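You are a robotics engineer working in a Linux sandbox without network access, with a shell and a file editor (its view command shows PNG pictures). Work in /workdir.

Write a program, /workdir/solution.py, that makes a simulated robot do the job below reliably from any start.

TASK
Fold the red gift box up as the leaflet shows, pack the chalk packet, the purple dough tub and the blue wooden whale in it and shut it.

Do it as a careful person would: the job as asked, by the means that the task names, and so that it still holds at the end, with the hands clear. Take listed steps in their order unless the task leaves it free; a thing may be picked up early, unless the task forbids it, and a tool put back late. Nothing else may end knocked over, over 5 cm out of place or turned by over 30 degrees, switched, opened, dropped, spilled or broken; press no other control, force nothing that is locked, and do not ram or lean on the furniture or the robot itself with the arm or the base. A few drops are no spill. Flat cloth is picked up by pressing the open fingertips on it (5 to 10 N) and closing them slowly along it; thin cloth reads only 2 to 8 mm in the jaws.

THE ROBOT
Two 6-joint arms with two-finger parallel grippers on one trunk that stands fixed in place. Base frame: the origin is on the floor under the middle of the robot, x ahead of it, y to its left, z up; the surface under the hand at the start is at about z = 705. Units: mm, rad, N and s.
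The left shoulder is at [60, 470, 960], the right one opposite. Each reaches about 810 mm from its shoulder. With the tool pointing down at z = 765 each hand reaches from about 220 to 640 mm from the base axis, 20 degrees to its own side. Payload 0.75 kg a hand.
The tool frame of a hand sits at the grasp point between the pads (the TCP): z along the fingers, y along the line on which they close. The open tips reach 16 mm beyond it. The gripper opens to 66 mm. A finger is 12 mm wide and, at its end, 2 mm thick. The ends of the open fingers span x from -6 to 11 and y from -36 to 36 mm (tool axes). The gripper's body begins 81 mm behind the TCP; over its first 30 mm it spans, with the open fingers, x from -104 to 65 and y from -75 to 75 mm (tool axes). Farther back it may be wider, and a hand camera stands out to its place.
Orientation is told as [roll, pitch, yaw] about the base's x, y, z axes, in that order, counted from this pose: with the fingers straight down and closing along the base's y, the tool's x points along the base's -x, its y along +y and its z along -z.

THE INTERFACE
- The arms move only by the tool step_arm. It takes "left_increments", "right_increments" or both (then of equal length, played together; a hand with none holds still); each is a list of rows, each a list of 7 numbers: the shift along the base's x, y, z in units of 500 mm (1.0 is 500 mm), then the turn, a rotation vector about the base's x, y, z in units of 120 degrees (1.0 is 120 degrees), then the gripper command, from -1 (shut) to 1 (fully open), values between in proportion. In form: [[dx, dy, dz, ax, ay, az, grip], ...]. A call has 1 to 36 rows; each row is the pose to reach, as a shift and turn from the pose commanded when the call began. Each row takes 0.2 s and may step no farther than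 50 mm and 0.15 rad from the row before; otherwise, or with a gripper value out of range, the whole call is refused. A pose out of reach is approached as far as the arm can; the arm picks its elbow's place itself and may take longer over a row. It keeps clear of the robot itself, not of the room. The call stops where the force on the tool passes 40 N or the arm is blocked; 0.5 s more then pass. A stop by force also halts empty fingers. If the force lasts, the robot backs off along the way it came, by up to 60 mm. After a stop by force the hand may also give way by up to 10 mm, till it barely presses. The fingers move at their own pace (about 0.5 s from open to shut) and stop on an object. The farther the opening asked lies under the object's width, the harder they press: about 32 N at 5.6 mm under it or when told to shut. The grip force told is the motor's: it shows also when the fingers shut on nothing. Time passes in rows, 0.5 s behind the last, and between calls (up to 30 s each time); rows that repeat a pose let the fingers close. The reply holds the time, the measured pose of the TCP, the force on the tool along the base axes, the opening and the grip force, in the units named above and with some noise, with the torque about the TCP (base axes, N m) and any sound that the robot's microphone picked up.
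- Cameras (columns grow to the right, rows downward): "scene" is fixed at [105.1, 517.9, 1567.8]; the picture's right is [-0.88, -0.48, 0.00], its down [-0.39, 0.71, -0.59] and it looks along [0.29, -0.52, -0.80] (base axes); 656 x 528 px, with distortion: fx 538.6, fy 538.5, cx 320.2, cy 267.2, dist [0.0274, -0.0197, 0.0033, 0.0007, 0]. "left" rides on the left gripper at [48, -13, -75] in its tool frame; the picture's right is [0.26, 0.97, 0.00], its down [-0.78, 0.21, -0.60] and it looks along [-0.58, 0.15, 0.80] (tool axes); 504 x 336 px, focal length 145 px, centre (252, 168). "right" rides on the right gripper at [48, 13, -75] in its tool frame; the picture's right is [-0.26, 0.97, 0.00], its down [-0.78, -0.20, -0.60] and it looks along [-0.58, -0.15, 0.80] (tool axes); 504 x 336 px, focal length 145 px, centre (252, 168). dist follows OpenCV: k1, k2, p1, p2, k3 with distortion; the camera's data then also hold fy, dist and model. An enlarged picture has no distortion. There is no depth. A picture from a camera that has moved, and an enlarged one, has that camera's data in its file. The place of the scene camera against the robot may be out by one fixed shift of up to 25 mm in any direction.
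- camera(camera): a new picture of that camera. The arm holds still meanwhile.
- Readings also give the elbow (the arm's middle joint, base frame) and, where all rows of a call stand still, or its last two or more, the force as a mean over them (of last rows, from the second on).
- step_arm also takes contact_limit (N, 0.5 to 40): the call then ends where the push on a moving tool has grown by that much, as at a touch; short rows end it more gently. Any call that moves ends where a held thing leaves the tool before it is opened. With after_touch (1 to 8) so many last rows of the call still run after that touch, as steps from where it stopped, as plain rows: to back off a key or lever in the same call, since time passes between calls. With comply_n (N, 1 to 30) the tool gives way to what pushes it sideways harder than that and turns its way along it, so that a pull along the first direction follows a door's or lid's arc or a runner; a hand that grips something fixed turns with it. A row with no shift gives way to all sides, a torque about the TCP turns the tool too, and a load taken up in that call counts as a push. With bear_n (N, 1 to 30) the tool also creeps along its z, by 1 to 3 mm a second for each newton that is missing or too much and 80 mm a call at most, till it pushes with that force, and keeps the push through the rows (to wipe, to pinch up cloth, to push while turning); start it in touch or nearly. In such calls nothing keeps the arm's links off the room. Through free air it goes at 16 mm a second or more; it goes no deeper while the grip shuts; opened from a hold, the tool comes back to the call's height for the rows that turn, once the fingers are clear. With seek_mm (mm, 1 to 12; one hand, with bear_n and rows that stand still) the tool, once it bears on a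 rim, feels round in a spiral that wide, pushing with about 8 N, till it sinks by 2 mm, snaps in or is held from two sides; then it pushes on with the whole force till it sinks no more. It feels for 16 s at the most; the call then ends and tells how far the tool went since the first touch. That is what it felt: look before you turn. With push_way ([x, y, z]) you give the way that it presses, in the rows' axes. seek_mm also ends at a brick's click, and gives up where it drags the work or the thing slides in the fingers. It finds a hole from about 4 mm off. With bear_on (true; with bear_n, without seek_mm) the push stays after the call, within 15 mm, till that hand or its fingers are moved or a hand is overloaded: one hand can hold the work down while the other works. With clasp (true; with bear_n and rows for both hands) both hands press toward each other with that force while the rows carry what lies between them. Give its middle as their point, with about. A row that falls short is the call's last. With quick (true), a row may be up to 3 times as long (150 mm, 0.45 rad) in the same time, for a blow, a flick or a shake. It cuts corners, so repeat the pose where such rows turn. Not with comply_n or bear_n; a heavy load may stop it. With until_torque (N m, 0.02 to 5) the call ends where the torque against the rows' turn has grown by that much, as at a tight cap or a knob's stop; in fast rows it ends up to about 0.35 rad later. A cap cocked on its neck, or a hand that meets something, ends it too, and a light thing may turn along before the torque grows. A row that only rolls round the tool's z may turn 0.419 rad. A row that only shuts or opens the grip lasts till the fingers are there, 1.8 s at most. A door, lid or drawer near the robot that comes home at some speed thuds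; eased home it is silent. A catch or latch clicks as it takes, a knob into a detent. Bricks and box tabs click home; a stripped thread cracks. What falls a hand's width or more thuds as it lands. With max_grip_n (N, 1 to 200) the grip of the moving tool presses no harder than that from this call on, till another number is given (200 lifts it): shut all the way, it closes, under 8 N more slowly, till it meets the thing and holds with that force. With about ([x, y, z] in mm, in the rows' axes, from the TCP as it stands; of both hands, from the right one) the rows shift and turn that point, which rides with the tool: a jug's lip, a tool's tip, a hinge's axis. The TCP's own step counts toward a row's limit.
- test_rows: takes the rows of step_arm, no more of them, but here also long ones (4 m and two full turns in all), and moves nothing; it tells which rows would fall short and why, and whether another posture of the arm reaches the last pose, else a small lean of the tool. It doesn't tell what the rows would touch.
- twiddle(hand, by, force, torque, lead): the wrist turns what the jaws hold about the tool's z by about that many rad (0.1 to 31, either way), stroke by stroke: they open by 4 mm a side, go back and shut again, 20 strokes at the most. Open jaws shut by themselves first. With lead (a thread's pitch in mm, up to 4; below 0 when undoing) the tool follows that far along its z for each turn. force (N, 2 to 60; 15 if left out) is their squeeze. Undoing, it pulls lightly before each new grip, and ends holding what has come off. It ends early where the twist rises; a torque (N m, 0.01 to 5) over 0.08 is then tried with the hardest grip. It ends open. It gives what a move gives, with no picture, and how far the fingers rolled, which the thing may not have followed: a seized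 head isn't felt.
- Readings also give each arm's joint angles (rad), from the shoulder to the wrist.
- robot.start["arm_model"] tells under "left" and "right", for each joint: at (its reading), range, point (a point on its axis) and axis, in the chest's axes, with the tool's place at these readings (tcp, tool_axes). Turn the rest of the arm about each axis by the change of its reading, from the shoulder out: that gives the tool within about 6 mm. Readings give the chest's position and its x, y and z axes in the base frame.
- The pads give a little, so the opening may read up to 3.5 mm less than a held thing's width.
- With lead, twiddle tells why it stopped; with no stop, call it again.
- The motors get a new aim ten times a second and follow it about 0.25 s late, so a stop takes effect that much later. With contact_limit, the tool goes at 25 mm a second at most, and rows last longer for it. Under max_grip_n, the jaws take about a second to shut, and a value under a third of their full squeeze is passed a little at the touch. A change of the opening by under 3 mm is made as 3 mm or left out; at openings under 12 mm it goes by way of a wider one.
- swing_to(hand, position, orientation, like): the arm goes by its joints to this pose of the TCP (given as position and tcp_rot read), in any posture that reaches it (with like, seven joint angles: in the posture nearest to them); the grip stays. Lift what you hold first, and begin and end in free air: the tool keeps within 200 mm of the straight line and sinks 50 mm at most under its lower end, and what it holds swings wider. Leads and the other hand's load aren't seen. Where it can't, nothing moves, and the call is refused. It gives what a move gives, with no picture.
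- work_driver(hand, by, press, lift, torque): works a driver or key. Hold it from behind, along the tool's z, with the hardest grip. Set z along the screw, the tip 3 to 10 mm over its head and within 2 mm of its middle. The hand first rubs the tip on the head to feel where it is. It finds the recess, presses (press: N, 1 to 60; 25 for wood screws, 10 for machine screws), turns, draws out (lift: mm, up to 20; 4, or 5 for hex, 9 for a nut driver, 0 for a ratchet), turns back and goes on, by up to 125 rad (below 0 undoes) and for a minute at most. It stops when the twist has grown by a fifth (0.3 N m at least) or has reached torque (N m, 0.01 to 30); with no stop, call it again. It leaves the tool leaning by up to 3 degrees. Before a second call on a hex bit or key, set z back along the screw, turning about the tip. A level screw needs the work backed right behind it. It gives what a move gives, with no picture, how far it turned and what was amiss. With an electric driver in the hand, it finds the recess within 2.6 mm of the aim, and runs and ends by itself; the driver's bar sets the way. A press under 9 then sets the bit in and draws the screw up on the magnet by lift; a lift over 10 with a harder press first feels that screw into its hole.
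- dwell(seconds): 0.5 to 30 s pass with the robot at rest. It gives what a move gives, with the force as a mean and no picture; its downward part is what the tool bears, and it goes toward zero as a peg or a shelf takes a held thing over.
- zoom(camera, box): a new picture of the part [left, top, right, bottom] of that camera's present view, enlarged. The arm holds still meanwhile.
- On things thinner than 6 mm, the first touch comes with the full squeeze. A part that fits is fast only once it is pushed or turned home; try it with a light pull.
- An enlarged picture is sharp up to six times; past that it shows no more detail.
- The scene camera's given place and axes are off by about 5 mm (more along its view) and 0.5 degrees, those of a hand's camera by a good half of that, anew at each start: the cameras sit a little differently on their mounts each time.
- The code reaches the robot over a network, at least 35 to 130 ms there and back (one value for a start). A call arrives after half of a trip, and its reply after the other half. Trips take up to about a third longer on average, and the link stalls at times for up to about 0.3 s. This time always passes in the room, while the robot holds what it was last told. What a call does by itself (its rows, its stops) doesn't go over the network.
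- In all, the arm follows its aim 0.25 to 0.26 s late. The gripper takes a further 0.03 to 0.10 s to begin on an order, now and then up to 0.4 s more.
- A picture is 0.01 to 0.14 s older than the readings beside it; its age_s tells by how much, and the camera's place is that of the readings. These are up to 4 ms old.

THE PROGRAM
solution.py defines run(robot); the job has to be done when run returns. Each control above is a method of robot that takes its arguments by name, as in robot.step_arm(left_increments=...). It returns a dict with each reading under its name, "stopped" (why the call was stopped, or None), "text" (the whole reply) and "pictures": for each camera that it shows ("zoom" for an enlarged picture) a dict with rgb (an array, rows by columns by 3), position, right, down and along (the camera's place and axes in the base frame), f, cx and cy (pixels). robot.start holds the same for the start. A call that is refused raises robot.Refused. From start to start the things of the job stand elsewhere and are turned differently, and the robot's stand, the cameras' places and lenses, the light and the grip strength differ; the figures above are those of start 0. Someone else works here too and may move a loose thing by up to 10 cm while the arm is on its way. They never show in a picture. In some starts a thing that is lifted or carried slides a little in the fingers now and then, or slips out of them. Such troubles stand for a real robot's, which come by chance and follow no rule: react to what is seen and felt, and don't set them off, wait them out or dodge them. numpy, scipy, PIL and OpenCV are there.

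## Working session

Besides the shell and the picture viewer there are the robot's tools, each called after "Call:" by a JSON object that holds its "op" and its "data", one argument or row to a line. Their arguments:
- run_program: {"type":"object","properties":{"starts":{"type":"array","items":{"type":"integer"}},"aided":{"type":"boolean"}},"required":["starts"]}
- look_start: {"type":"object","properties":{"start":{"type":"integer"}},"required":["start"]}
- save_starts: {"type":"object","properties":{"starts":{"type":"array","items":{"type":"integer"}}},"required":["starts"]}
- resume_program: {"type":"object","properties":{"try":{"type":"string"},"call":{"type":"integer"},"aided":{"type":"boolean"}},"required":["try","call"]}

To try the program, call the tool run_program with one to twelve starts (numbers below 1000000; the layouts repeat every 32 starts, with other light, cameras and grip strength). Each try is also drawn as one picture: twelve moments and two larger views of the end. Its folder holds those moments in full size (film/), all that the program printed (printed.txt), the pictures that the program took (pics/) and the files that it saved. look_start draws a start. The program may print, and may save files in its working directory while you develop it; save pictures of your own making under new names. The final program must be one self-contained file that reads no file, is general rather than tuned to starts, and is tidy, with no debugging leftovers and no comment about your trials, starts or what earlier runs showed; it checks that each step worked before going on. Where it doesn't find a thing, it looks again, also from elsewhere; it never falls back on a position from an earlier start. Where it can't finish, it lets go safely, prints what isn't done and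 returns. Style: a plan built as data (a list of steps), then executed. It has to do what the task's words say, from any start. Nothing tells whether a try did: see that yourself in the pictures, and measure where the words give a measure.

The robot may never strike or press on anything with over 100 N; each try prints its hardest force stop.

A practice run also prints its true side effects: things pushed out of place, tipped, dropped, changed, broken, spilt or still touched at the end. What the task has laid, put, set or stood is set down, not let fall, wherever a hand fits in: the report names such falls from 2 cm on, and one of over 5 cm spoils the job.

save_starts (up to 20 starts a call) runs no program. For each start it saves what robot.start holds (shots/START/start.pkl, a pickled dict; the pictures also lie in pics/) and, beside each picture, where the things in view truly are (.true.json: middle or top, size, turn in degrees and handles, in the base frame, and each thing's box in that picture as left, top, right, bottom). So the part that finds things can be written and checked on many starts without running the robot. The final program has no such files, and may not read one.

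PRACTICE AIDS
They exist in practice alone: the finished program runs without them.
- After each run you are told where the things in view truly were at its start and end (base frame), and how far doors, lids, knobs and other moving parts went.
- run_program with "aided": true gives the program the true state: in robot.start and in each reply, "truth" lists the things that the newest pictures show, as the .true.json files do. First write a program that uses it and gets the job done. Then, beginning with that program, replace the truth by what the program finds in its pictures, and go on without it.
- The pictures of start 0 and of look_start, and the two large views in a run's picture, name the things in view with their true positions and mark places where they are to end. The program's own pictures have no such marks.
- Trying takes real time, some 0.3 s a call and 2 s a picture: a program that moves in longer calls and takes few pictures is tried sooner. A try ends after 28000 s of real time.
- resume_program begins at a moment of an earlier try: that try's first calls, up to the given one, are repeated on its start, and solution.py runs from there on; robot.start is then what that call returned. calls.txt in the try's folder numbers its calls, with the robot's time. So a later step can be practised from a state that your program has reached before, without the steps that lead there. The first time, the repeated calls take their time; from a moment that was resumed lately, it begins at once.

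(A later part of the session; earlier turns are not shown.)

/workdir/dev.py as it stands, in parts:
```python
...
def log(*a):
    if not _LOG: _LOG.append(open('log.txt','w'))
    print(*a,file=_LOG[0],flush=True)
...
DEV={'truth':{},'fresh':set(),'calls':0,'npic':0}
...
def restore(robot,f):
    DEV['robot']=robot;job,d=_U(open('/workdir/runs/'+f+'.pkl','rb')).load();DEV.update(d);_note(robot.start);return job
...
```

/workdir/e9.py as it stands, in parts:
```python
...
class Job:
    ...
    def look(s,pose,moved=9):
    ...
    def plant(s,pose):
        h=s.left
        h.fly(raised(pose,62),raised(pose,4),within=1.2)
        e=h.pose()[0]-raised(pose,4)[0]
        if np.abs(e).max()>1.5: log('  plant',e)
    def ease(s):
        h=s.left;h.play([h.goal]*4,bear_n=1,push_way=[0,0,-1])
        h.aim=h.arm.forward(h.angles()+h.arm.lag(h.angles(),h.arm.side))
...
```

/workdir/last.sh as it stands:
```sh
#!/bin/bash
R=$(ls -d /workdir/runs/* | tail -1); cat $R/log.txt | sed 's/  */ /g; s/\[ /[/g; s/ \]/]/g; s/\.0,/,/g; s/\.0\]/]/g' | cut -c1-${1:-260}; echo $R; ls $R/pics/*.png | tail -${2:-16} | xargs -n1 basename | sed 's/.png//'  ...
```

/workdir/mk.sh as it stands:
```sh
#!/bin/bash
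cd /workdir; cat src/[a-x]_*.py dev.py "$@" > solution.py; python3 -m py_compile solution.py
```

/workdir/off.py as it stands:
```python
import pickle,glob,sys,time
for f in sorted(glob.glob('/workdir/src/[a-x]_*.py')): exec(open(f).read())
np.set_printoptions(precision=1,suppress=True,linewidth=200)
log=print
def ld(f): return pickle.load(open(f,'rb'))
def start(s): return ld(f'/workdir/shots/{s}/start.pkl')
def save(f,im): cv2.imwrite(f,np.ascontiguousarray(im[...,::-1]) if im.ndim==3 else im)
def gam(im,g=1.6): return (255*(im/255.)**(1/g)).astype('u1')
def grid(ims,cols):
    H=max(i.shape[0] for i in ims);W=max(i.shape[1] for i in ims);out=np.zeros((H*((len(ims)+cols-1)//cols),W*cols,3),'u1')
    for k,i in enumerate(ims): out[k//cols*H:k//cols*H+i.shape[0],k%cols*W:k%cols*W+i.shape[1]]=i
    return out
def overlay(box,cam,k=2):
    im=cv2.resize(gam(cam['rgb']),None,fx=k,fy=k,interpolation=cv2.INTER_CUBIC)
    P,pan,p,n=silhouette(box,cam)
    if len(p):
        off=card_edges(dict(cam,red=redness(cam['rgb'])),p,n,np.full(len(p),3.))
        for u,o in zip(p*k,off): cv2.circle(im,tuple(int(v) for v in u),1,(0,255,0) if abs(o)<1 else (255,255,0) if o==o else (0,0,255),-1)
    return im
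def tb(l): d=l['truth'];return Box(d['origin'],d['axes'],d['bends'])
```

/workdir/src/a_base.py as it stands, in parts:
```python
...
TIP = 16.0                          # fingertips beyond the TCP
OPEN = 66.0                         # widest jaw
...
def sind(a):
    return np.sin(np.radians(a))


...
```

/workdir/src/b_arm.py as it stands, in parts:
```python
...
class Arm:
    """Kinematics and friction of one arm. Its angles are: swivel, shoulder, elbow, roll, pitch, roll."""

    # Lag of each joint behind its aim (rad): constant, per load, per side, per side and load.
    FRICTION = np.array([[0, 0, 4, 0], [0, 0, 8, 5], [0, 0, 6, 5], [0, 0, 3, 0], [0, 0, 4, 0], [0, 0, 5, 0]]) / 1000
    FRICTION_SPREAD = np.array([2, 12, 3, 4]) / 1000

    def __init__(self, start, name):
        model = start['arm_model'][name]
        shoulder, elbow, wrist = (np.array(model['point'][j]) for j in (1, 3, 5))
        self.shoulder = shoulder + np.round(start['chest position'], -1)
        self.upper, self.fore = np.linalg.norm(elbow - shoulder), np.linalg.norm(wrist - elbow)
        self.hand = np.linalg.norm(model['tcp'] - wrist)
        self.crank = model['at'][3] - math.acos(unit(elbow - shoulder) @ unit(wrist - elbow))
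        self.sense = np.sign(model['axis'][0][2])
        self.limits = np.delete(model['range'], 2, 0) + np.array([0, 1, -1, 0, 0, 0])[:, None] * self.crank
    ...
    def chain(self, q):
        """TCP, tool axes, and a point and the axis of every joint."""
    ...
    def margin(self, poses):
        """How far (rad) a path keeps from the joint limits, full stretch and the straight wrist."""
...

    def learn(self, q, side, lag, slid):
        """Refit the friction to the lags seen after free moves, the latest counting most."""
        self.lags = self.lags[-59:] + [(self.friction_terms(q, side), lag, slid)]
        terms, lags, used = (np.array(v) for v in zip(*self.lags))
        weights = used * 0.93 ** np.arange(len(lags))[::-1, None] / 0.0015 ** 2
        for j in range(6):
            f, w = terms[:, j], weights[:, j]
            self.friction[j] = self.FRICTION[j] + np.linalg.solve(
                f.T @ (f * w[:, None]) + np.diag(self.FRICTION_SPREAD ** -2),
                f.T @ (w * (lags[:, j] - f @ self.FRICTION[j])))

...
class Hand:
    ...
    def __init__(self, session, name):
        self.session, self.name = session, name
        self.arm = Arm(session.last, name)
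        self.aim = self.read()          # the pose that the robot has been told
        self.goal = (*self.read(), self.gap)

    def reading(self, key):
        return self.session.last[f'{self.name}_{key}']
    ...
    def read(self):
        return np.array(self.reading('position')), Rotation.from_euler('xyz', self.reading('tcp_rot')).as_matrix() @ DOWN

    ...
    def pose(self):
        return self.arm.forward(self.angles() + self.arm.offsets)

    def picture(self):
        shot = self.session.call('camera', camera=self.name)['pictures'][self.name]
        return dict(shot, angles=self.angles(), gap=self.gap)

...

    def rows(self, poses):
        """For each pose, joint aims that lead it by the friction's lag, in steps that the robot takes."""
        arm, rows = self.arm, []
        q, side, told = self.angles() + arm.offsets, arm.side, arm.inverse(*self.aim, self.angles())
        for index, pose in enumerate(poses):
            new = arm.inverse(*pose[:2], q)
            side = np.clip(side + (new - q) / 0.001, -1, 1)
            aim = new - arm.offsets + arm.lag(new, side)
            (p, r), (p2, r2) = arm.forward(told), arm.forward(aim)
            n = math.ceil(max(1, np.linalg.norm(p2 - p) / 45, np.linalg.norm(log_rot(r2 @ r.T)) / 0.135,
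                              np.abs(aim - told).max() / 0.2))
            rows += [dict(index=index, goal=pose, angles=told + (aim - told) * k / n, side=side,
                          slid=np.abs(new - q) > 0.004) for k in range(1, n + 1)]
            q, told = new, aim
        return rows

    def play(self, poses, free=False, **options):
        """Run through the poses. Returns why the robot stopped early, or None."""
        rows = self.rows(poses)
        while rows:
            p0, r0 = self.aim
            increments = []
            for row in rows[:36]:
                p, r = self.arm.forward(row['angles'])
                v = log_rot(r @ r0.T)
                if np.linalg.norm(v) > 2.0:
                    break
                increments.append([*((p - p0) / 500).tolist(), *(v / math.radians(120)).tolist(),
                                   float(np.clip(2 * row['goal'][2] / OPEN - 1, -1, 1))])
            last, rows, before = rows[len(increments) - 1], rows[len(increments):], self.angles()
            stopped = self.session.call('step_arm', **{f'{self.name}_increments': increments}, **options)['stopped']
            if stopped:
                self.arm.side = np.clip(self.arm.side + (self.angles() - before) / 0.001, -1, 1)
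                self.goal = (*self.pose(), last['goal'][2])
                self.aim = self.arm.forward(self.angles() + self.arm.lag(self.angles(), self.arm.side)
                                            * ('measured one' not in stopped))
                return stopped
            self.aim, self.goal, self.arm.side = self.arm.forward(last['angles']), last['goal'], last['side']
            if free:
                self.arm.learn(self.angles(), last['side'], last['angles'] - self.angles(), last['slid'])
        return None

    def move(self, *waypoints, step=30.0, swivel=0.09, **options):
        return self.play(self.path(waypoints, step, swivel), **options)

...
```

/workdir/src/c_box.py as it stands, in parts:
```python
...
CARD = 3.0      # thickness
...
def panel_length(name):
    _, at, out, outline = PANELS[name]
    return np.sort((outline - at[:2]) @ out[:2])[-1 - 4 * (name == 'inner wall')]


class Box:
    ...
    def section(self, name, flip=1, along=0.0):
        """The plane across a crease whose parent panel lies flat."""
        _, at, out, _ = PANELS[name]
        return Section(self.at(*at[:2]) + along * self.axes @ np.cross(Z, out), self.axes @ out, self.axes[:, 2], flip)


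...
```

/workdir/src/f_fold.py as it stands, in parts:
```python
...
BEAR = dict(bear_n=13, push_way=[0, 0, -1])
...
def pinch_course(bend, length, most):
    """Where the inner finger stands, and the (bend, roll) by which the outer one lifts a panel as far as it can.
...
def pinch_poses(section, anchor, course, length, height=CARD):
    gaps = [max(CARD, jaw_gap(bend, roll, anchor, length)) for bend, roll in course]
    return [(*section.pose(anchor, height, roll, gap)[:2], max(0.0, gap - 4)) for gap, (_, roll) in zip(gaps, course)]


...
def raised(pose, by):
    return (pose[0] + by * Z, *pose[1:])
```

Call:
{"op": "resume_program", "data": {
  "try": "017_start21",
  "call": 47,
  "aided": true
}}

```text
start 21: the program ran to its end; ended at 108 s after 18 calls; force stops 0; side effects: gift box is still touched; picture: runs/024_start21/film.png
truly, at the start (base frame, mm): red gift box middle [464.0, 389.0, 706.0], turned 176.0 degrees; chalk packet middle [569.0, -102.0, 720.0], turned -81.0 degrees; red gift box inside top [464.0, 388.0, 708.0], turned 176.0 degrees; purple dough tub middle [484.0, -118.0, 725.0], turned -86.0 degrees; blue wooden whale middle [400.0, -109.0, 720.0], turned -94.0 degrees; tray of presents middle [483.0, -108.0, 712.0], turned -86.0 degrees; red gift box lid middle [451.0, 191.0, 706.0], turned to 0.0 degrees (shut 90.0, open 0.0); red gift box right lid wing middle [344.0, 195.0, 706.0], turned to 0.0 degrees (shut 90.0, open 0.0); red gift box back wall middle [457.0, 287.0, 706.0], turned to -0.0 degrees (shut 90.0, open 0.0); red gift box lid flap middle [444.0, 98.0, 706.0], turned to 0.0 degrees (shut 90.0, open 0.0); red gift box right back ear middle [341.0, 296.0, 706.0], turned to 0.0 degrees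 (shut 90.0, open 0.0); red gift box left lid wing middle [557.0, 180.0, 706.0], turned to 0.0 degrees (shut 90.0, open 0.0); red gift box left back ear middle [574.0, 280.0, 706.0], turned to 0.0 degrees (shut 90.0, open 0.0); red gift box right side middle [348.0, 397.0, 706.0], turned to 0.0 degrees (shut 90.0, open 0.0); middle birch drawer middle [481.0, -178.0, 591.0], slid to 0.0 (shut 0.0, open 304.0); blue cylinder block middle [708.0, -93.0, 724.0], turned -73.0 degrees
truly, at the end (base frame, mm): red gift box middle [480.0, 386.0, 706.0], turned 176.0 degrees; chalk packet middle [569.0, -102.0, 720.0], turned -81.0 degrees; red gift box inside top [480.0, 384.0, 708.0], turned 176.0 degrees; purple dough tub middle [484.0, -118.0, 725.0], turned -86.0 degrees; blue wooden whale middle [400.0, -109.0, 720.0], turned -94.0 degrees; red gift box left side middle [596.0, 377.0, 707.0], turned to 0.1 degrees (shut 90.0, open 0.0); red gift box left back ear middle [589.0, 276.0, 707.0], turned to 0.2 degrees (shut 90.0, open 0.0); red gift box left front ear middle [604.0, 479.0, 707.0], turned to 0.0 degrees (shut 90.0, open 0.0); red gift box back wall middle [472.0, 284.0, 706.0], turned to 0.0 degrees (shut 90.0, open 0.0); red gift box front wall middle [487.0, 488.0, 707.0], turned to 0.0 degrees (shut 90.0, open 0.0); red gift box wall top middle [490.0, 517.0, 707.0], turned to 0.0 degrees (shut 90.0, open 0.0); red gift box inner wall middle [492.0, 545.0, 707.0], turned to -0.0 degrees (shut 90.0, open 0.0); gift box leaflet middle [783.0, 381.0, 838.0], turned -79.0 degrees; red gift box left lid wing middle [571.0, 176.0, 707.0], turned to 0.0 degrees (shut 90.0, open 0.0); red gift box right side middle [379.0, 394.0, 731.0], turned to 69.3 degrees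 (shut 90.0, open 0.0); left birch drawer middle [481.0, 244.0, 591.0], slid to 0.0 (shut 0.0, open 304.0)
truly, parts that move: red gift box lid turns from 90 (shut) to 0 (open) degrees: 0 at the start, -0.1 to 0 on the way, -0.1 at the end; red gift box right lid wing turns from 90 (shut) to 0 (open) degrees: 0 at the start, 0 to 0 on the way, 0 at the end; red gift box back wall turns from 90 (shut) to 0 (open) degrees: -0 at the start, -0 to 0.1 on the way, 0 at the end; red gift box lid flap turns from 90 (shut) to 0 (open) degrees: 0 at the start, 0 to 0 on the way, 0 at the end; red gift box right back ear turns from 90 (shut) to 0 (open) degrees: 0 at the start, -1.3 to 0 on the way, -1.3 at the end; red gift box left lid wing turns from 90 (shut) to 0 (open) degrees: 0 at the start, 0 to 0 on the way, 0 at the end; red gift box left back ear turns from 90 (shut) to 0 (open) degrees: 0 at the start, 0 to 0.2 on the way, 0.2 at the end; red gift box right side turns from 90 (shut) to 0 (open) degrees: 0 at the start, 0 to 69.6 on the way, 69.3 at the end
```

```bash
cd /workdir && ./last.sh 200 1
```

```text
look 50 0.71 [13.4 -1.3 -0.] -0.2 rs=70~3 | rbe=-1 rs=70 @471,387,706 y176 t0
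 bear 55 A [-6.1 4.1] B [60. 1.6] g 66.1 0.2 F [-12. 2. 22.] rs=70 @472,387,706 y176 t0
 dq [5.7 -15.4 3.1 -8.4 -0. -0.3] side [1. 1. -1. -1. -1. -1.] [-9.9 71.8 44.7 0.7 69.8 82.4]
 r-3 57 A [-5.2 4.] B [53.9 1.8] g 59.1 2.2 F [0. -0. 10.] rs=70 @473,386,706 y176 t0
 dq [4.1 -36. 13.8 -5.2 3.7 6.1] side [1. -1. 1. -1. -1. 1.] [-9.8 71.1 46.1 0.6 69. 82.4]
 r-2 59 A [-5. 4.] B [53.8 2.7] g 58.8 6.7 F [-3. 0. 14.] ls=1 rs=70 @473,386,706 y176 t0
 dq [2.3 -37.5 16.6 1.7 1.1 6.6] side [0.5 -1. 1. 1. -1. 1.] [-9.8 70.3 47.7 0.7 67.4 82.3]
 r-1 61 A [-5.1 4.2] B [53.7 4.1] g 58.8 7.0 F [-3. -1. 14.] ls=2 rs=70 @473,386,706 y176 t0
 dq [2.6 -33.9 10.5 -1.7 6.9 9.8] side [0.2 -1. 1. 1. -1. 1.] [-10. 69.2 49.7 1. 65.2 82.]
 r3 63 A [-4.8 4.1] B [53.6 8.2] g 58.5 6.5 F [-3. -0. 14.] ls=7 rs=69 @474,386,706 y176 t0
 dq [-2.1 -34.2 10.8 -3.1 7.6 2.5] side [-1. -1. 1. 1. -1. -1.] [-10.1 66. 56.1 1.5 58.1 81.6]
 r7 65 A [1.2 4.4] B [48.6 11.3] g 47.9 1.1 F [-4. 1. 8.] rs=69 @480,386,706 y176 t0
 dq [-0.9 -34.2 8.8 -5.6 15.2 2.7] side [-1. -1. 1. 1. -1. -1.] [-10.3 63.2 62. 2.3 50.7 81.]
/workdir/runs/024_start21
084_left 
```

```bash
cd /workdir && cat > r.py <<'E'
def run(robot):
    s=restore(robot,'017_start21/st/47');h=s.left
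    name='left side';L=panel_length(name)
    for gr,br,fl in((4,13,1),(14,20,1),(8,13,-1),(22,28,1)):
        B=dict(BEAR,bear_n=br)
        def plan(flip):
            sec=s.box.section(name,flip,0);bend=s.box.bends[name]
            a,c=pinch_course(bend,L,140);return sec,a-2,c,[sec.pose(a-2,CARD,-3,OPEN)]+pinch_poses(sec,a,c,L)
        flip=max((1,-1),key=lambda f:h.arm.margin(plan(f)[3]))*fl
        s.look(plan(flip)[3][0]);sec,a,c,P=plan(flip);log(gr,br,flip,h.arm.margin(P))
        def st(t):
            h.picture();s.st(t,sec)
        s.plant(P[0])
        h.play([P[0]]*4,max_grip_n=gr,**B)
        h.play([(*sec.pose(a,CARD,r,62)[:2],v) for r,v in((-3,60),(-3,58),(-2.5,56),(-2,54),(-1.5,52),(-1,50),(-1,50),(-1,50))],**B);st('shut')
        for rs in(range(0,4),range(4,6),range(6,8),range(8,12),range(12,20)):
            h.play([(*sec.pose(a,CARD,r,62)[:2],46) for r in rs],**B);st('r%d'%rs[-1])
            if DEV['truth']['left side']['now']<2: break
        else: break
        s.ease();h.move((None,None,66),(None,));h.move(raised(h.goal,65))
E
./mk.sh e9.py r.py
```

```text
(no output)
```

Call:
{"op": "resume_program", "data": {
  "try": "017_start21",
  "call": 47,
  "aided": true
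}}

```text
start 21: the program ran to its end; ended at 131 s after 33 calls; force stops 0; side effects: gift box is still touched; picture: runs/025_start21/film.png
truly, at the start (base frame, mm): red gift box middle [464.0, 389.0, 706.0], turned 176.0 degrees; chalk packet middle [569.0, -102.0, 720.0], turned -81.0 degrees; red gift box inside top [464.0, 388.0, 708.0], turned 176.0 degrees; purple dough tub middle [484.0, -118.0, 725.0], turned -86.0 degrees; blue wooden whale middle [400.0, -109.0, 720.0], turned -94.0 degrees; tray of presents middle [483.0, -108.0, 712.0], turned -86.0 degrees; red gift box lid middle [451.0, 191.0, 706.0], turned to 0.0 degrees (shut 90.0, open 0.0); red gift box right lid wing middle [344.0, 195.0, 706.0], turned to 0.0 degrees (shut 90.0, open 0.0); red gift box back wall middle [457.0, 287.0, 706.0], turned to -0.0 degrees (shut 90.0, open 0.0); red gift box lid flap middle [444.0, 98.0, 706.0], turned to 0.0 degrees (shut 90.0, open 0.0); red gift box right back ear middle [341.0, 296.0, 706.0], turned to 0.0 degrees (shut 90.0, open 0.0); red gift box left lid wing middle [557.0, 180.0, 706.0], turned to 0.0 degrees (shut 90.0, open 0.0); red gift box left back ear middle [574.0, 280.0, 706.0], turned to 0.0 degrees (shut 90.0, open 0.0); red gift box right side middle [348.0, 397.0, 706.0], turned to 0.0 degrees (shut 90.0, open 0.0); middle birch drawer middle [481.0, -178.0, 591.0], slid to 0.0 (shut 0.0, open 304.0); blue cylinder block middle [708.0, -93.0, 724.0], turned -73.0 degrees
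truly, at the end (base frame, mm): red gift box middle [477.0, 385.0, 706.0], turned 176.0 degrees; chalk packet middle [569.0, -102.0, 720.0], turned -81.0 degrees; red gift box inside top [477.0, 383.0, 708.0], turned 176.0 degrees; purple dough tub middle [484.0, -118.0, 725.0], turned -86.0 degrees; blue wooden whale middle [400.0, -109.0, 720.0], turned -94.0 degrees; red gift box left side middle [594.0, 377.0, 707.0], turned to 2.2 degrees (shut 90.0, open 0.0); red gift box left front ear middle [601.0, 479.0, 707.0], turned to -0.0 degrees (shut 90.0, open 0.0); red gift box left back ear middle [586.0, 276.0, 708.0], turned to 0.2 degrees (shut 90.0, open 0.0); red gift box front wall middle [484.0, 487.0, 707.0], turned to 0.2 degrees (shut 90.0, open 0.0); red gift box back wall middle [470.0, 283.0, 707.0], turned to 0.1 degrees (shut 90.0, open 0.0); red gift box wall top middle [486.0, 516.0, 707.0], turned to -0.0 degrees (shut 90.0, open 0.0); red gift box inner wall middle [488.0, 544.0, 707.0], turned to -0.0 degrees (shut 90.0, open 0.0); gift box leaflet middle [783.0, 381.0, 838.0], turned -79.0 degrees; red gift box left lid wing middle [569.0, 176.0, 707.0], turned to 0.0 degrees (shut 90.0, open 0.0); red gift box right side middle [376.0, 392.0, 731.0], turned to 69.0 degrees (shut 90.0, open 0.0); left birch drawer middle [481.0, 244.0, 591.0], slid to 0.0 (shut 0.0, open 304.0)
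truly, parts that move: red gift box lid turns from 90 (shut) to 0 (open) degrees: 0 at the start, -0.1 to 0 on the way, -0.1 at the end; red gift box right lid wing turns from 90 (shut) to 0 (open) degrees: 0 at the start, 0 to 0 on the way, 0 at the end; red gift box back wall turns from 90 (shut) to 0 (open) degrees: -0 at the start, -0 to 0.1 on the way, 0.1 at the end; red gift box lid flap turns from 90 (shut) to 0 (open) degrees: 0 at the start, 0 to 0 on the way, 0 at the end; red gift box right back ear turns from 90 (shut) to 0 (open) degrees: 0 at the start, -1.3 to 0 on the way, -1.3 at the end; red gift box left lid wing turns from 90 (shut) to 0 (open) degrees: 0 at the start, 0 to 0 on the way, 0 at the end; red gift box left back ear turns from 90 (shut) to 0 (open) degrees: 0 at the start, 0 to 0.2 on the way, 0.2 at the end; red gift box right side turns from 90 (shut) to 0 (open) degrees: 0 at the start, 0 to 69.6 on the way, 69 at the end
```

```bash
cd /workdir && ./last.sh 200 1
```

```text
look 50 0.71 [13.3 -1.4 -0.] -0.2 rs=70~3 | rbe=-1 rs=70 @471,387,706 y176 t0
4 13 1 0.09740802878013005
 plant [-1.5 -0.7 -1.5]
 shut 56 A [-8.1 4.1] B [54.1 3.9] g 62.2 3.6 F [-2. 1. 14.] ls=2 rs=70 @473,387,706 y176 t0
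 r3 58 A [-7.8 4.4] B [51.7 8.1] g 59.6 2.6 F [-4. 2. 16.] ls=1 rs=70 @474,387,706 y176 t0
look 64 0.72 [13. -1.2 0.2] -0.3 rs=69~3 | ls=1 rfe=-1 rs=69 @471,386,707 y176 t0
14 20 1 0.11227833910189794
 shut 70 A [-2.4 4.1] B [52.2 4.3] g 54.6 9.8 F [-4. 1. 18.] ls=4 rs=69 @472,386,706 y176 t0
 r3 72 A [-2.5 3.9] B [51.7 7.8] g 54.3 13.4 F [-5. 1. 18.] ls=9 rs=69 @472,386,706 y176 t0
 r5 74 A [-2. 4.] B [52. 9.8] g 54.3 12.6 F [-6. 1. 21.] ls=11 rs=69 @472,386,706 y176 t0
 r7 76 A [-1.3 4.] B [52.2 11.9] g 54.0 12.9 F [-6. 1. 21.] ls=13 rs=69 @473,386,706 y176 t0
 r11 78 A [-0.1 4.1] B [52.5 15.7] g 53.8 11.7 F [-7. 2. 21.] ls=18 rs=69 @474,386,706 y176 t0
 r19 80 A [6.4 4.5] B [49. 20.8] g 45.6 0.2 F [-6. 1. 20.] ls=2 rs=69 @477,385,706 y176 t0
/workdir/runs/025_start21
102_left 
```

```bash
cd /workdir && R=$(ls -d runs/*|tail -1); python3 - $R <<'E'
import sys,glob
exec(open('/workdir/off.py').read())
fs=sorted(glob.glob(sys.argv[1]+'/pics/*left.png'))[-6:]
a=grid([cv2.resize(gam(cv2.imread(f)[...,::-1])[110:190,190:330],None,fx=3.5,fy=3.5,interpolation=cv2.INTER_CUBIC) for f in fs],3)
b=grid([gam(cv2.imread(f)[...,::-1]) for f in sorted(glob.glob(sys.argv[1]+'/film/*.png'))[-1:]+fs[-2:-1]],2)
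save('/workdir/v/a.png',np.vstack([a,np.pad(b,((0,0),(0,max(0,a.shape[1]-b.shape[1])),(0,0)))[:,:a.shape[1]]]))
E
```

```text
(no output)
```

View /workdir/v/a.png

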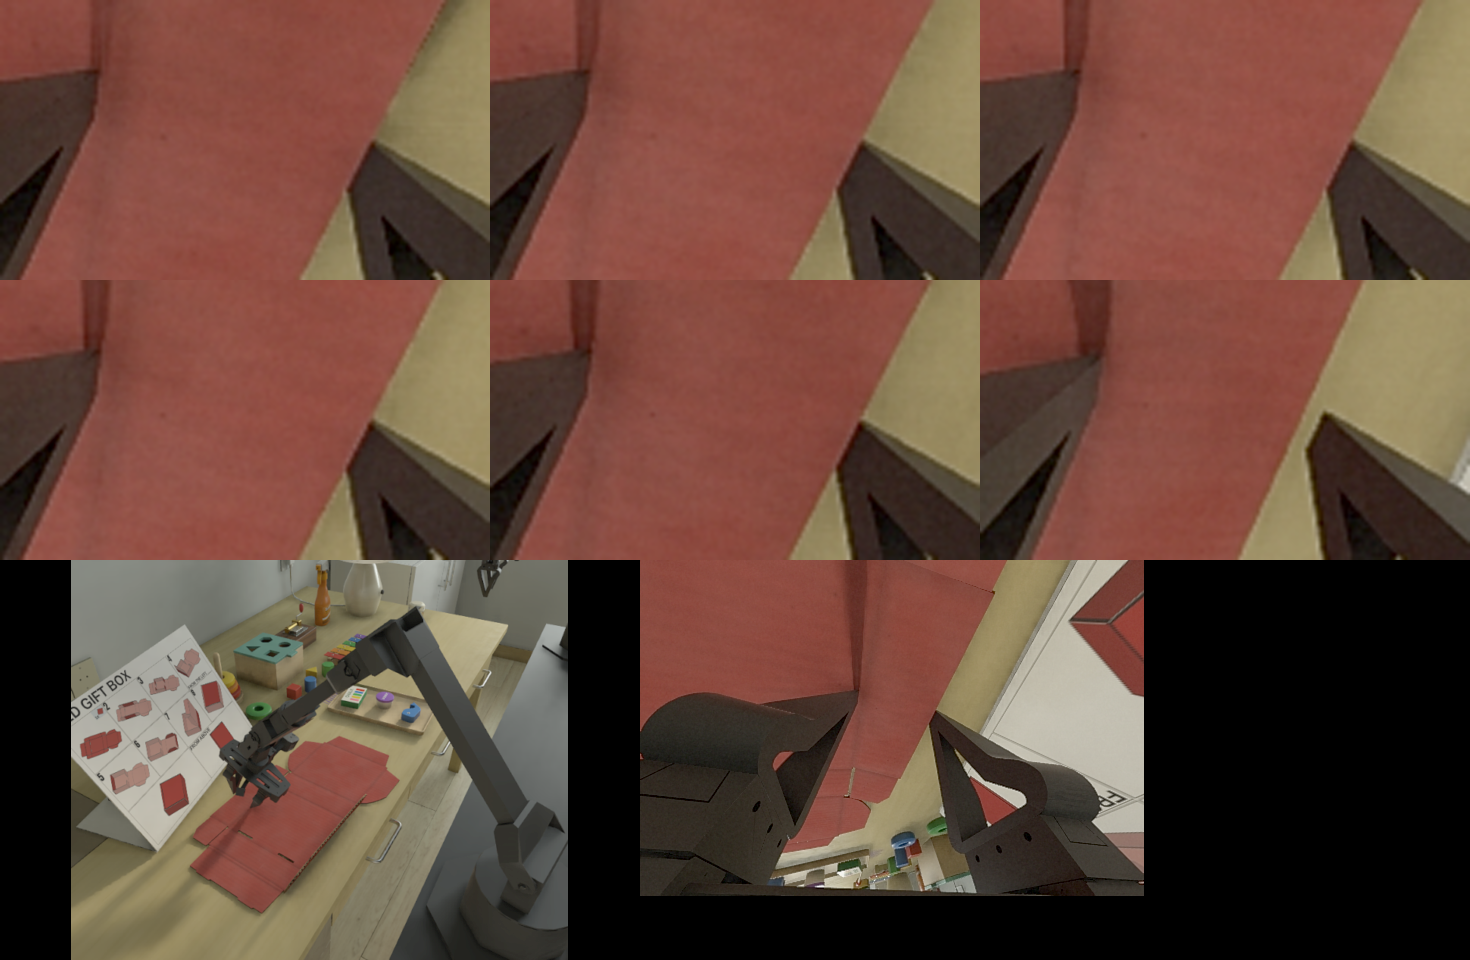

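```bash
cd /workdir && cat > t.py <<'E'
exec(open('off.py').read())
S=start(21);arm=Arm(S,'left');D=ld('runs/018_start21/kp.pkl')
A=[];B=[]
for tag,q,aim,F,T,side,lag in D:
    p,r,pts,ax=arm.chain(q)
    tau=np.cross(ax,(p-pts)/1000)@F+ax@T
    A+=[1000*(aim-q)];B+=[-tau]
    print('%-14s'%tag,F,A[-1],np.round(B[-1]*10,0))
A=np.array(A);B=np.array(B)
for j in range(6):
    k=np.polyfit(A[:,j],B[:,j],1);print(j,k[0]*1000,k[1],np.std(B[:,j]-np.polyval(k,A[:,j])),np.std(B[:,j]))
E
python3 t.py | sed 's/  */ /g'
```

```text
air [-1.8 -0.3 0.4] [ 2.7 -1.9 -13.2 -2.5 2.4 1.5] [ 2. -1. -6. 1. -3. -0.]
air [-2.6 1. 0.4] [-0. -5.4 -8.5 -2.7 -1.4 5. ] [ -2. -3. -10. -0. -5. -0.]
air [-2.2 -0.5 0.6] [ -3.9 -2.8 -10.6 0.7 4. -2.8] [ 3. -2. -8. 2. -4. 0.]
right side 4 [-1.7 0.1 1.5] [-4. -6.7 -7.5 1.3 -4.4 -3.8] [ 1. 1. -6. 1. -4. 0.]
right side 2 [-2. 1. 0.9] [-1. -5.7 -8.1 0.1 -4.9 -2.5] [-2. -2. -9. -0. -5. 0.]
right side 0 [-2.3 -0.7 4.6] [ 3.8 -2.8 -8.5 2.6 -2.9 -3. ] [ 4. 11. -4. 2. -6. -0.]
right side -2 [-3.1 0.8 6.5] [ 2.7 2.8 -9. 2.9 -6.3 -3.2] [-0. 15. -6. -0. -9. -0.]
right side -4 [-6.3 1.2 14.1] [ 1.1 7.6 -8.4 1.2 -10.8 -0.7] [ 0. 35. -9. 0. -16. 0.]
right side -6 [-6.4 1.7 19.4] [ 0. 12.5 -8.1 -0.8 -16. 5.7] [ -1. 53. -3. -1. -18. -0.]
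right side -8 [-9.2 3. 24.6] [ -2.8 16.8 -7.4 -4.1 -19. 5.8] [ -3. 65. -9. -1. -25. -0.]
air [-0.4 -0.6 -1.6] [ -3.1 -28.5 -8.8 2.3 0.6 -2.4] [ 2. -6. -3. 2. 0. 0.]
air [-3.6 0.2 0.7] [ 2.6 -3.2 -19.9 0.5 8.1 6. ] [ 2. -1. -9. 1. -7. -0.]
air [ 0.3 -0.7 2. ] [ 2.6 -6.2 -2.9 0.8 2. -1.4] [ 3. 10. 6. 1. 0. 0.]
air [-2.5 0. 0.8] [ -2.5 -8.2 -14.2 -0.6 0.9 -1.8] [ 2. -2. -8. 0. -6. -0.]
left side 4 [-2.6 1.6 0.6] [ -4.4 -6.8 -13.2 -2.1 1.6 4.5] [-6. -3. -9. -2. -5. 0.]
left side 2 [-2.1 1.2 1.4] [ -1.9 -8. -10.3 0.6 -2.6 6.8] [-4. 1. -6. -1. -5. 0.]
left side 0 [-1.6 0.2 1.4] [ 5.3 -5.2 -9.5 -1.5 -0.9 3. ] [ 0. 3. -4. -0. -4. -0.]
left side -2 [-4.9 0.3 5.2] [ 4.9 -1.7 -8.8 0.5 -2.2 -2.4] [ 3. 15. -6. 1. -9. -0.]
left side -4 [-5. -0.2 8.8] [ 4.5 2. -9.1 2.3 -4.5 -4.7] [ 5. 32. 1. 2. -11. 0.]
left side -6 [-5.4 0.7 11.5] [ 4.5 5.1 -7.5 3. -9. -4.7] [ 1. 44. 5. -0. -13. -0.]
left side -8 [-6.5 0.9 15.8] [ 4. 9.3 -4.9 3.2 -6. -5.4] [ 1. 63. 11. 0. -15. 0.]
left side -10 [-8. 1.1 18.3] [ 4. 13.5 -6.8 2.8 -7.3 -3.2] [ 1. 71. 10. -0. -18. -0.]
air [ 2.5 -0.7 -1.7] [ 3.2 -34.4 -6.9 -2.2 2.7 1. ] [ 1. -4. 5. -0. 6. -0.]
air [ 2.5 -1.2 0. ] [ -2.6 -31.4 -1.6 1.1 -0.3 -5.4] [ 0. 3. 9. -0. 5. -0.]
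air [ 0.2 -1.1 0.3] [ 3.3 -3.8 -3.7 -3.4 -0.4 2.1] [ 4. 2. 3. 1. 1. -0.]
air [-1.6 1.4 0.9] [ -1. -6.4 -14.7 -7.3 2.9 3.8] [-2. -0. -6. -2. -4. -0.]
lid 4 [-1.2 0.5 0.6] [ -2.1 -1.8 -17. -5.8 3.9 3.2] [ 1. -1. -5. -0. -3. -0.]
lid 2 [-1.4 -0.1 0.5] [ 2.7 -2.7 -14.9 -5.3 3.9 1. ] [ 3. -1. -5. 0. -3. -0.]
lid 0 [-2.1 1.6 2.7] [ -0.6 -2.3 -16.4 -4.9 5.4 1.6] [-2. 5. -6. -1. -6. -0.]
lid -2 [-3.4 1.7 5.6] [-3.4 -2.3 -6.6 -4.2 -8. 4.1] [ 0. 16. -5. -0. -9. -0.]
lid -4 [-3.7 2.9 12. ] [-6.3 2.6 -2.5 -1.1 -7.5 0.9] [ -5. 42. 4. -1. -12. 0.]
lid -6 [-4.8 3.8 16.3] [-5.4 6.7 -3.2 3.5 -6.6 -2.2] [ -7. 57. 6. -1. -16. 1.]
lid -8 [-4.6 2.7 20. ] [ -5.5 11. -4.2 3. -10.5 -0.8] [ -2. 76. 16. 0. -15. 1.]
lid -10 [-7.2 4.3 21.5] [ -5.4 15.5 -7. 2.5 -14.6 2.7] [ -4. 75. 7. -0. -21. 1.]
air [ 0.1 0.1 -1.6] [ -0.1 -32.5 -10.4 -0.8 0.8 -1.1] [-1. -7. -3. -1. 1. -0.]
air [ 2.9 -0.7 -1.2] [ 1.4 -31.9 1.7 -2.4 -2.7 8.9] [ 3. -1. 8. 1. 5. -0.]
air [-0.5 0.7 0.2] [ -3.2 -3.2 -15.2 3.8 2.5 1.2] [-3. 0. -2. -0. -1. 0.]
air [-1.7 1.3 1.2] [ -0.4 -1.1 -16.7 5.1 0.4 0. ] [-6. -0. -7. 0. -6. -0.]
front wall 4 [-0.5 -0.3 1.7] [ 0.6 0.9 -19.2 0.9 4.9 3.6] [ 1. 6. 1. 0. -2. 0.]
front wall 2 [-3.2 1. 2. ] [ 1.8 1.5 -19.5 0.3 5.1 2.8] [ -4. 0. -10. 1. -7. -0.]
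front wall 0 [-4.2 -0.2 7.2] [ 3.5 4.6 -18.9 4.3 2.3 -2.8] [ 1. 20. -5. 1. -12. -1.]
front wall -2 [-6.5 0.2 11. ] [ 3.7 5.6 -14. 4.6 -3.2 -8.6] [ -0. 31. -8. 1. -18. -1.]
front wall -4 [-7.9 -0.1 16.3] [ 4. 8.9 -13.7 5.5 -8. -9.8] [ 1. 50. -5. -1. -25. -1.]
front wall -6 [-9.1 -1.4 20.1] [ 5.2 12.3 -13.7 4.8 -11.4 -12.4] [ 6. 63. -3. -1. -29. -1.]
front wall -8 [-11.2 -1.9 21.3] [ 6.3 16.6 -13.5 5.8 -16.6 -14.6] [ 9. 64. -8. 1. -33. -1.]
front wall -10 [-12.2 -0.9 26.4] [ 7.7 19.7 -12.5 5. -20.1 -16.5] [ 5. 81. -6. -2. -40. -1.]
air [ 3.6 -0.4 -2.3] [ 4. -31.7 -0.4 -4.9 0.7 4.3] [ 2. -3. 9. -2. 8. 0.]
0 63.62697988739825 -0.0016447674112804866 0.24104570071494488 0.332304534743836
1 154.69863356234615 2.4086153153965917 1.8384459946519034 2.773297218452953
2 83.5952333482534 0.6317031368683741 0.5062109746274971 0.6694824591185001
3 5.374754900854623 -0.0039782957990006865 0.09811027833291794 0.09971548841665115
4 118.62968204822073 -0.5167666711643615 0.6096262345391257 1.006402422166629
5 3.5944544890460968 -0.0026374293106685423 0.04017616293629817 0.04458058521693099
```

```bash
cd /workdir && python3 - <<'E'
s=open('src/b_arm.py').read()
s=s.replace('''    FRICTION_SPREAD = np.array([2, 12, 3, 4]) / 1000
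''','''    FRICTION_SPREAD = np.array([2, 12, 3, 4]) / 1000
    STIFFNESS = np.array([250, 350, 200, 100, 140, 60])     # N m per rad
''')
s=s.replace('''    def learn(self''','''    def give(self, q, force):
        """How far the joints give when the fingertips exert this force."""
        p, r, points, axes = self.chain(q)
        return np.cross(axes, p + TIP * r[:, 2] - points) @ force / 1000 / self.STIFFNESS

    def learn(self''')
s=s.replace('''        self.goal = (*self.read(), self.gap)
''','''        self.goal = (*self.read(), self.gap)
        self.push = 0.0                 # how hard it is told to press down
''')
s=s.replace('''    def rows(self, poses):
        """For each pose, joint aims that lead it by the friction's lag, in steps that the robot takes."""''','''    def rows(self, poses, push):
        """For each pose, joint aims that lead it by the joints' lag and give, in steps that the robot takes."""''')
s=s.replace('''            aim = new - arm.offsets + arm.lag(new, side)
''','''            aim = new - arm.offsets + arm.lag(new, side) + arm.give(new, -Z * np.interp(index, (-1, 1), (self.push, push)))
''')
s=s.replace('''    def play(self, poses, free=False, **options):
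        """Run through the poses. Returns why the robot stopped early, or None."""
        rows = self.rows(poses)
''','''    def play(self, poses, push=0.0, free=False, **options):
        """Run through the poses, pressing down with push (N). Returns why the robot stopped early, or None."""
        rows, self.push = self.rows(poses, push), push
''')
open('src/b_arm.py','w').write(s)
E
cat > r.py <<'E'
def run(robot):
    s=restore(robot,'017_start21/st/47');h=s.left;h.push=0
    name='left side';L=panel_length(name)
    for gr,br in((12,20),(18,28)):
        def plan(flip):
            sec=s.box.section(name,flip,0);bend=s.box.bends[name]
            a,c=pinch_course(bend,L,140);return sec,a-1,c,[sec.pose(a-1,CARD,-2.5,OPEN)]+pinch_poses(sec,a,c,L)
        flip=max((1,-1),key=lambda f:h.arm.margin(plan(f)[3]))
        s.look(plan(flip)[3][0]);sec,a,c,P=plan(flip);log(gr,br,flip,h.arm.margin(P))
        def st(t):
            h.picture();s.st(t,sec)
        s.plant(P[0]);st('planted')
        h.play([raised(P[0],d) for d in(2,.5,-1,-1)],max_grip_n=gr);st('land')
        h.play([raised(P[0],-1)]*3,br);st('push')
        h.play([(*sec.pose(a,2,r,62)[:2],v) for r,v in((-2.5,60),(-2.3,56),(-2,52),(-2,50),(-2,50))],br);st('shut')
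        for rs in(range(-1,4),range(4,12,2),range(12,20,2),range(20,30,2),range(30,41,2)):
            h.play([(*sec.pose(a,2+2*sind(r),r,62)[:2],46) for r in rs],br);st('r%d'%rs[-1])
            if DEV['truth']['left side']['now']<rs[-1]-2: break
        else: break
        h.move((None,None,66),(None,));h.move(raised(h.goal,65))
E
./mk.sh e9.py r.py
```

```text
(no output)
```

Call:
{"op": "resume_program", "data": {
  "try": "017_start21",
  "call": 47,
  "aided": true
}}

```text
start 21: the program ran to its end; ended at 144 s after 44 calls; force stops 0; side effects: gift box left side is still touched; picture: runs/026_start21/film.png
truly, at the start (base frame, mm): red gift box middle [464.0, 389.0, 706.0], turned 176.0 degrees; chalk packet middle [569.0, -102.0, 720.0], turned -81.0 degrees; red gift box inside top [464.0, 388.0, 708.0], turned 176.0 degrees; purple dough tub middle [484.0, -118.0, 725.0], turned -86.0 degrees; blue wooden whale middle [400.0, -109.0, 720.0], turned -94.0 degrees; tray of presents middle [483.0, -108.0, 712.0], turned -86.0 degrees; red gift box lid middle [451.0, 191.0, 706.0], turned to 0.0 degrees (shut 90.0, open 0.0); red gift box right lid wing middle [344.0, 195.0, 706.0], turned to 0.0 degrees (shut 90.0, open 0.0); red gift box back wall middle [457.0, 287.0, 706.0], turned to -0.0 degrees (shut 90.0, open 0.0); red gift box lid flap middle [444.0, 98.0, 706.0], turned to 0.0 degrees (shut 90.0, open 0.0); red gift box right back ear middle [341.0, 296.0, 706.0], turned to 0.0 degrees (shut 90.0, open 0.0); red gift box left lid wing middle [557.0, 180.0, 706.0], turned to 0.0 degrees (shut 90.0, open 0.0); red gift box left back ear middle [574.0, 280.0, 706.0], turned to 0.0 degrees (shut 90.0, open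 0.0); red gift box right side middle [348.0, 397.0, 706.0], turned to 0.0 degrees (shut 90.0, open 0.0); middle birch drawer middle [481.0, -178.0, 591.0], slid to 0.0 (shut 0.0, open 304.0); blue cylinder block middle [708.0, -93.0, 724.0], turned -73.0 degrees
truly, at the end (base frame, mm): red gift box middle [448.0, 388.0, 706.0], turned 177.0 degrees; chalk packet middle [569.0, -102.0, 720.0], turned -81.0 degrees; red gift box inside top [448.0, 386.0, 708.0], turned 177.0 degrees; purple dough tub middle [484.0, -118.0, 725.0], turned -86.0 degrees; blue wooden whale middle [400.0, -109.0, 720.0], turned -94.0 degrees; red gift box left side middle [557.0, 382.0, 724.0], turned to 44.6 degrees (shut 90.0, open 0.0); red gift box left back ear middle [551.0, 280.0, 724.0], turned to 0.2 degrees (shut 90.0, open 0.0); red gift box left front ear middle [563.0, 484.0, 724.0], turned to -0.0 degrees (shut 90.0, open 0.0); red gift box back wall middle [442.0, 286.0, 707.0], turned to 0.1 degrees (shut 90.0, open 0.0); red gift box front wall middle [454.0, 490.0, 707.0], turned to 0.6 degrees (shut 90.0, open 0.0); red gift box wall top middle [455.0, 519.0, 707.0], turned to -0.1 degrees (shut 90.0, open 0.0); red gift box inner wall middle [457.0, 547.0, 707.0], turned to -0.1 degrees (shut 90.0, open 0.0); red gift box right side middle [347.0, 394.0, 730.0], turned to 68.7 degrees (shut 90.0, open 0.0); red gift box left lid wing middle [542.0, 180.0, 707.0], turned to 0.2 degrees (shut 90.0, open 0.0); left birch drawer middle [481.0, 244.0, 591.0], slid to 0.0 (shut 0.0, open 304.0); red gift box lid middle [436.0, 189.0, 707.0], turned to -0.1 degrees (shut 90.0, open 0.0)
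truly, parts that move: red gift box lid turns from 90 (shut) to 0 (open) degrees: 0 at the start, -0.1 to 0 on the way, -0.1 at the end; red gift box right lid wing turns from 90 (shut) to 0 (open) degrees: 0 at the start, 0 to 0 on the way, 0 at the end; red gift box back wall turns from 90 (shut) to 0 (open) degrees: -0 at the start, -0 to 0.2 on the way, 0.1 at the end; red gift box lid flap turns from 90 (shut) to 0 (open) degrees: 0 at the start, 0 to 0 on the way, 0 at the end; red gift box right back ear turns from 90 (shut) to 0 (open) degrees: 0 at the start, -1.3 to 0 on the way, -1.3 at the end; red gift box left lid wing turns from 90 (shut) to 0 (open) degrees: 0 at the start, 0 to 0.2 on the way, 0.2 at the end; red gift box left back ear turns from 90 (shut) to 0 (open) degrees: 0 at the start, 0 to 0.3 on the way, 0.2 at the end; red gift box right side turns from 90 (shut) to 0 (open) degrees: 0 at the start, 0 to 69.6 on the way, 68.7 at the end
```

```bash
cd /workdir && ./last.sh 200 1
```

```text
look 50 0.71 [13.3 -1.4 -0.1] -0.2 rs=70~3 | rbe=-1 rs=70 @471,387,706 y176 t0
12 20 1 0.09731115522004413
 planted 54 A [-10.9 8.] B [55.2 5.] g 66.1 0.0 F [2. 1. -2.] rs=70 @471,387,706 y176 t0
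 land 56 A [-10. 4.4] B [56. 1.9] g 66.1 0.0 F [-5. -1. 4.] rs=70 @471,387,706 y176 t0
 push 58 A [-10.3 4.5] B [54.9 2.3] g 65.2 0.1 F [7. -1. 24.] rs=70 @471,387,706 y176 t0
 shut 60 A [-12.6 4.7] B [49. 2.7] g 61.6 10.1 F [6. -1. 13.] rs=69 @469,388,706 y176 t0
 r3 62 A [-13.6 4.7] B [47.6 8.] g 61.3 10.7 F [8. -1. 12.] ls=7 rs=69 @468,388,706 y176 t0
 r10 64 A [-13.9 4.8] B [46. 15.] g 60.8 11.4 F [8. -1. 14.] ls=15 rs=69 @468,388,706 y176 t0
 r18 66 A [-11.5 4.7] B [31.6 17.9] g 45.1 0.0 F [1. 0. 15.] ls=6 rs=69 @464,387,706 y176 t0
look 71 0.67 [13.8 -2.5 0.5] -0.4 rs=69~3 | ls=6 rfe=-1 rs=69 @463,388,707 y176 t0
18 28 1 0.09714988753980952
 plant [-1.4 -3.1 -1.]
 planted 75 A [-12.6 6.1] B [53.1 3.1] g 65.8 0.0 F [2. -0. -1.] ls=6 rs=69 @463,388,707 y176 t0
 land 77 A [-11.2 3.9] B [54.3 1.1] g 65.5 0.0 F [-5. 1. 3.] ls=6 rs=69 @463,388,707 y176 t0
 push 79 A [-11. 4.1] B [54.1 1.3] g 65.2 0.1 F [-3. -0. 30.] ls=6 rs=69 @463,388,706 y176 t0
 shut 81 A [-11.4 4.3] B [49.4 2.5] g 60.8 17.5 F [10. -3. 21.] ls=6 rs=69 @462,388,706 y176 t0
 r3 83 A [-12.2 4.3] B [48.2 7.8] g 60.5 16.6 F [11. -1. 20.] ls=13 rs=69 @462,388,706 y176 t0
 r10 85 A [-12.5 4.3] B [46.5 14.7] g 59.9 15.4 F [11. -1. 20.] ls=21 rs=69 @461,388,706 y176 t0
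 r18 87 A [-11.9 4.8] B [35.9 19.9] g 50.1 10.0 F [6. 0. 18.] ls=24 rs=69 @452,388,706 y176 t0
 r28 89 A [-12.1 4.7] B [32.2 27.5] g 49.8 7.9 F [8. -1. 21.] ls=34 rs=69 @452,388,706 y176 t0
 r40 91 A [-13.9 6.] B [23. 35.6] g 47.3 2.3 F [7. -1. 17.] ls=45 rs=69 @448,388,706 y177 t0
/workdir/runs/026_start21
114_left 
```

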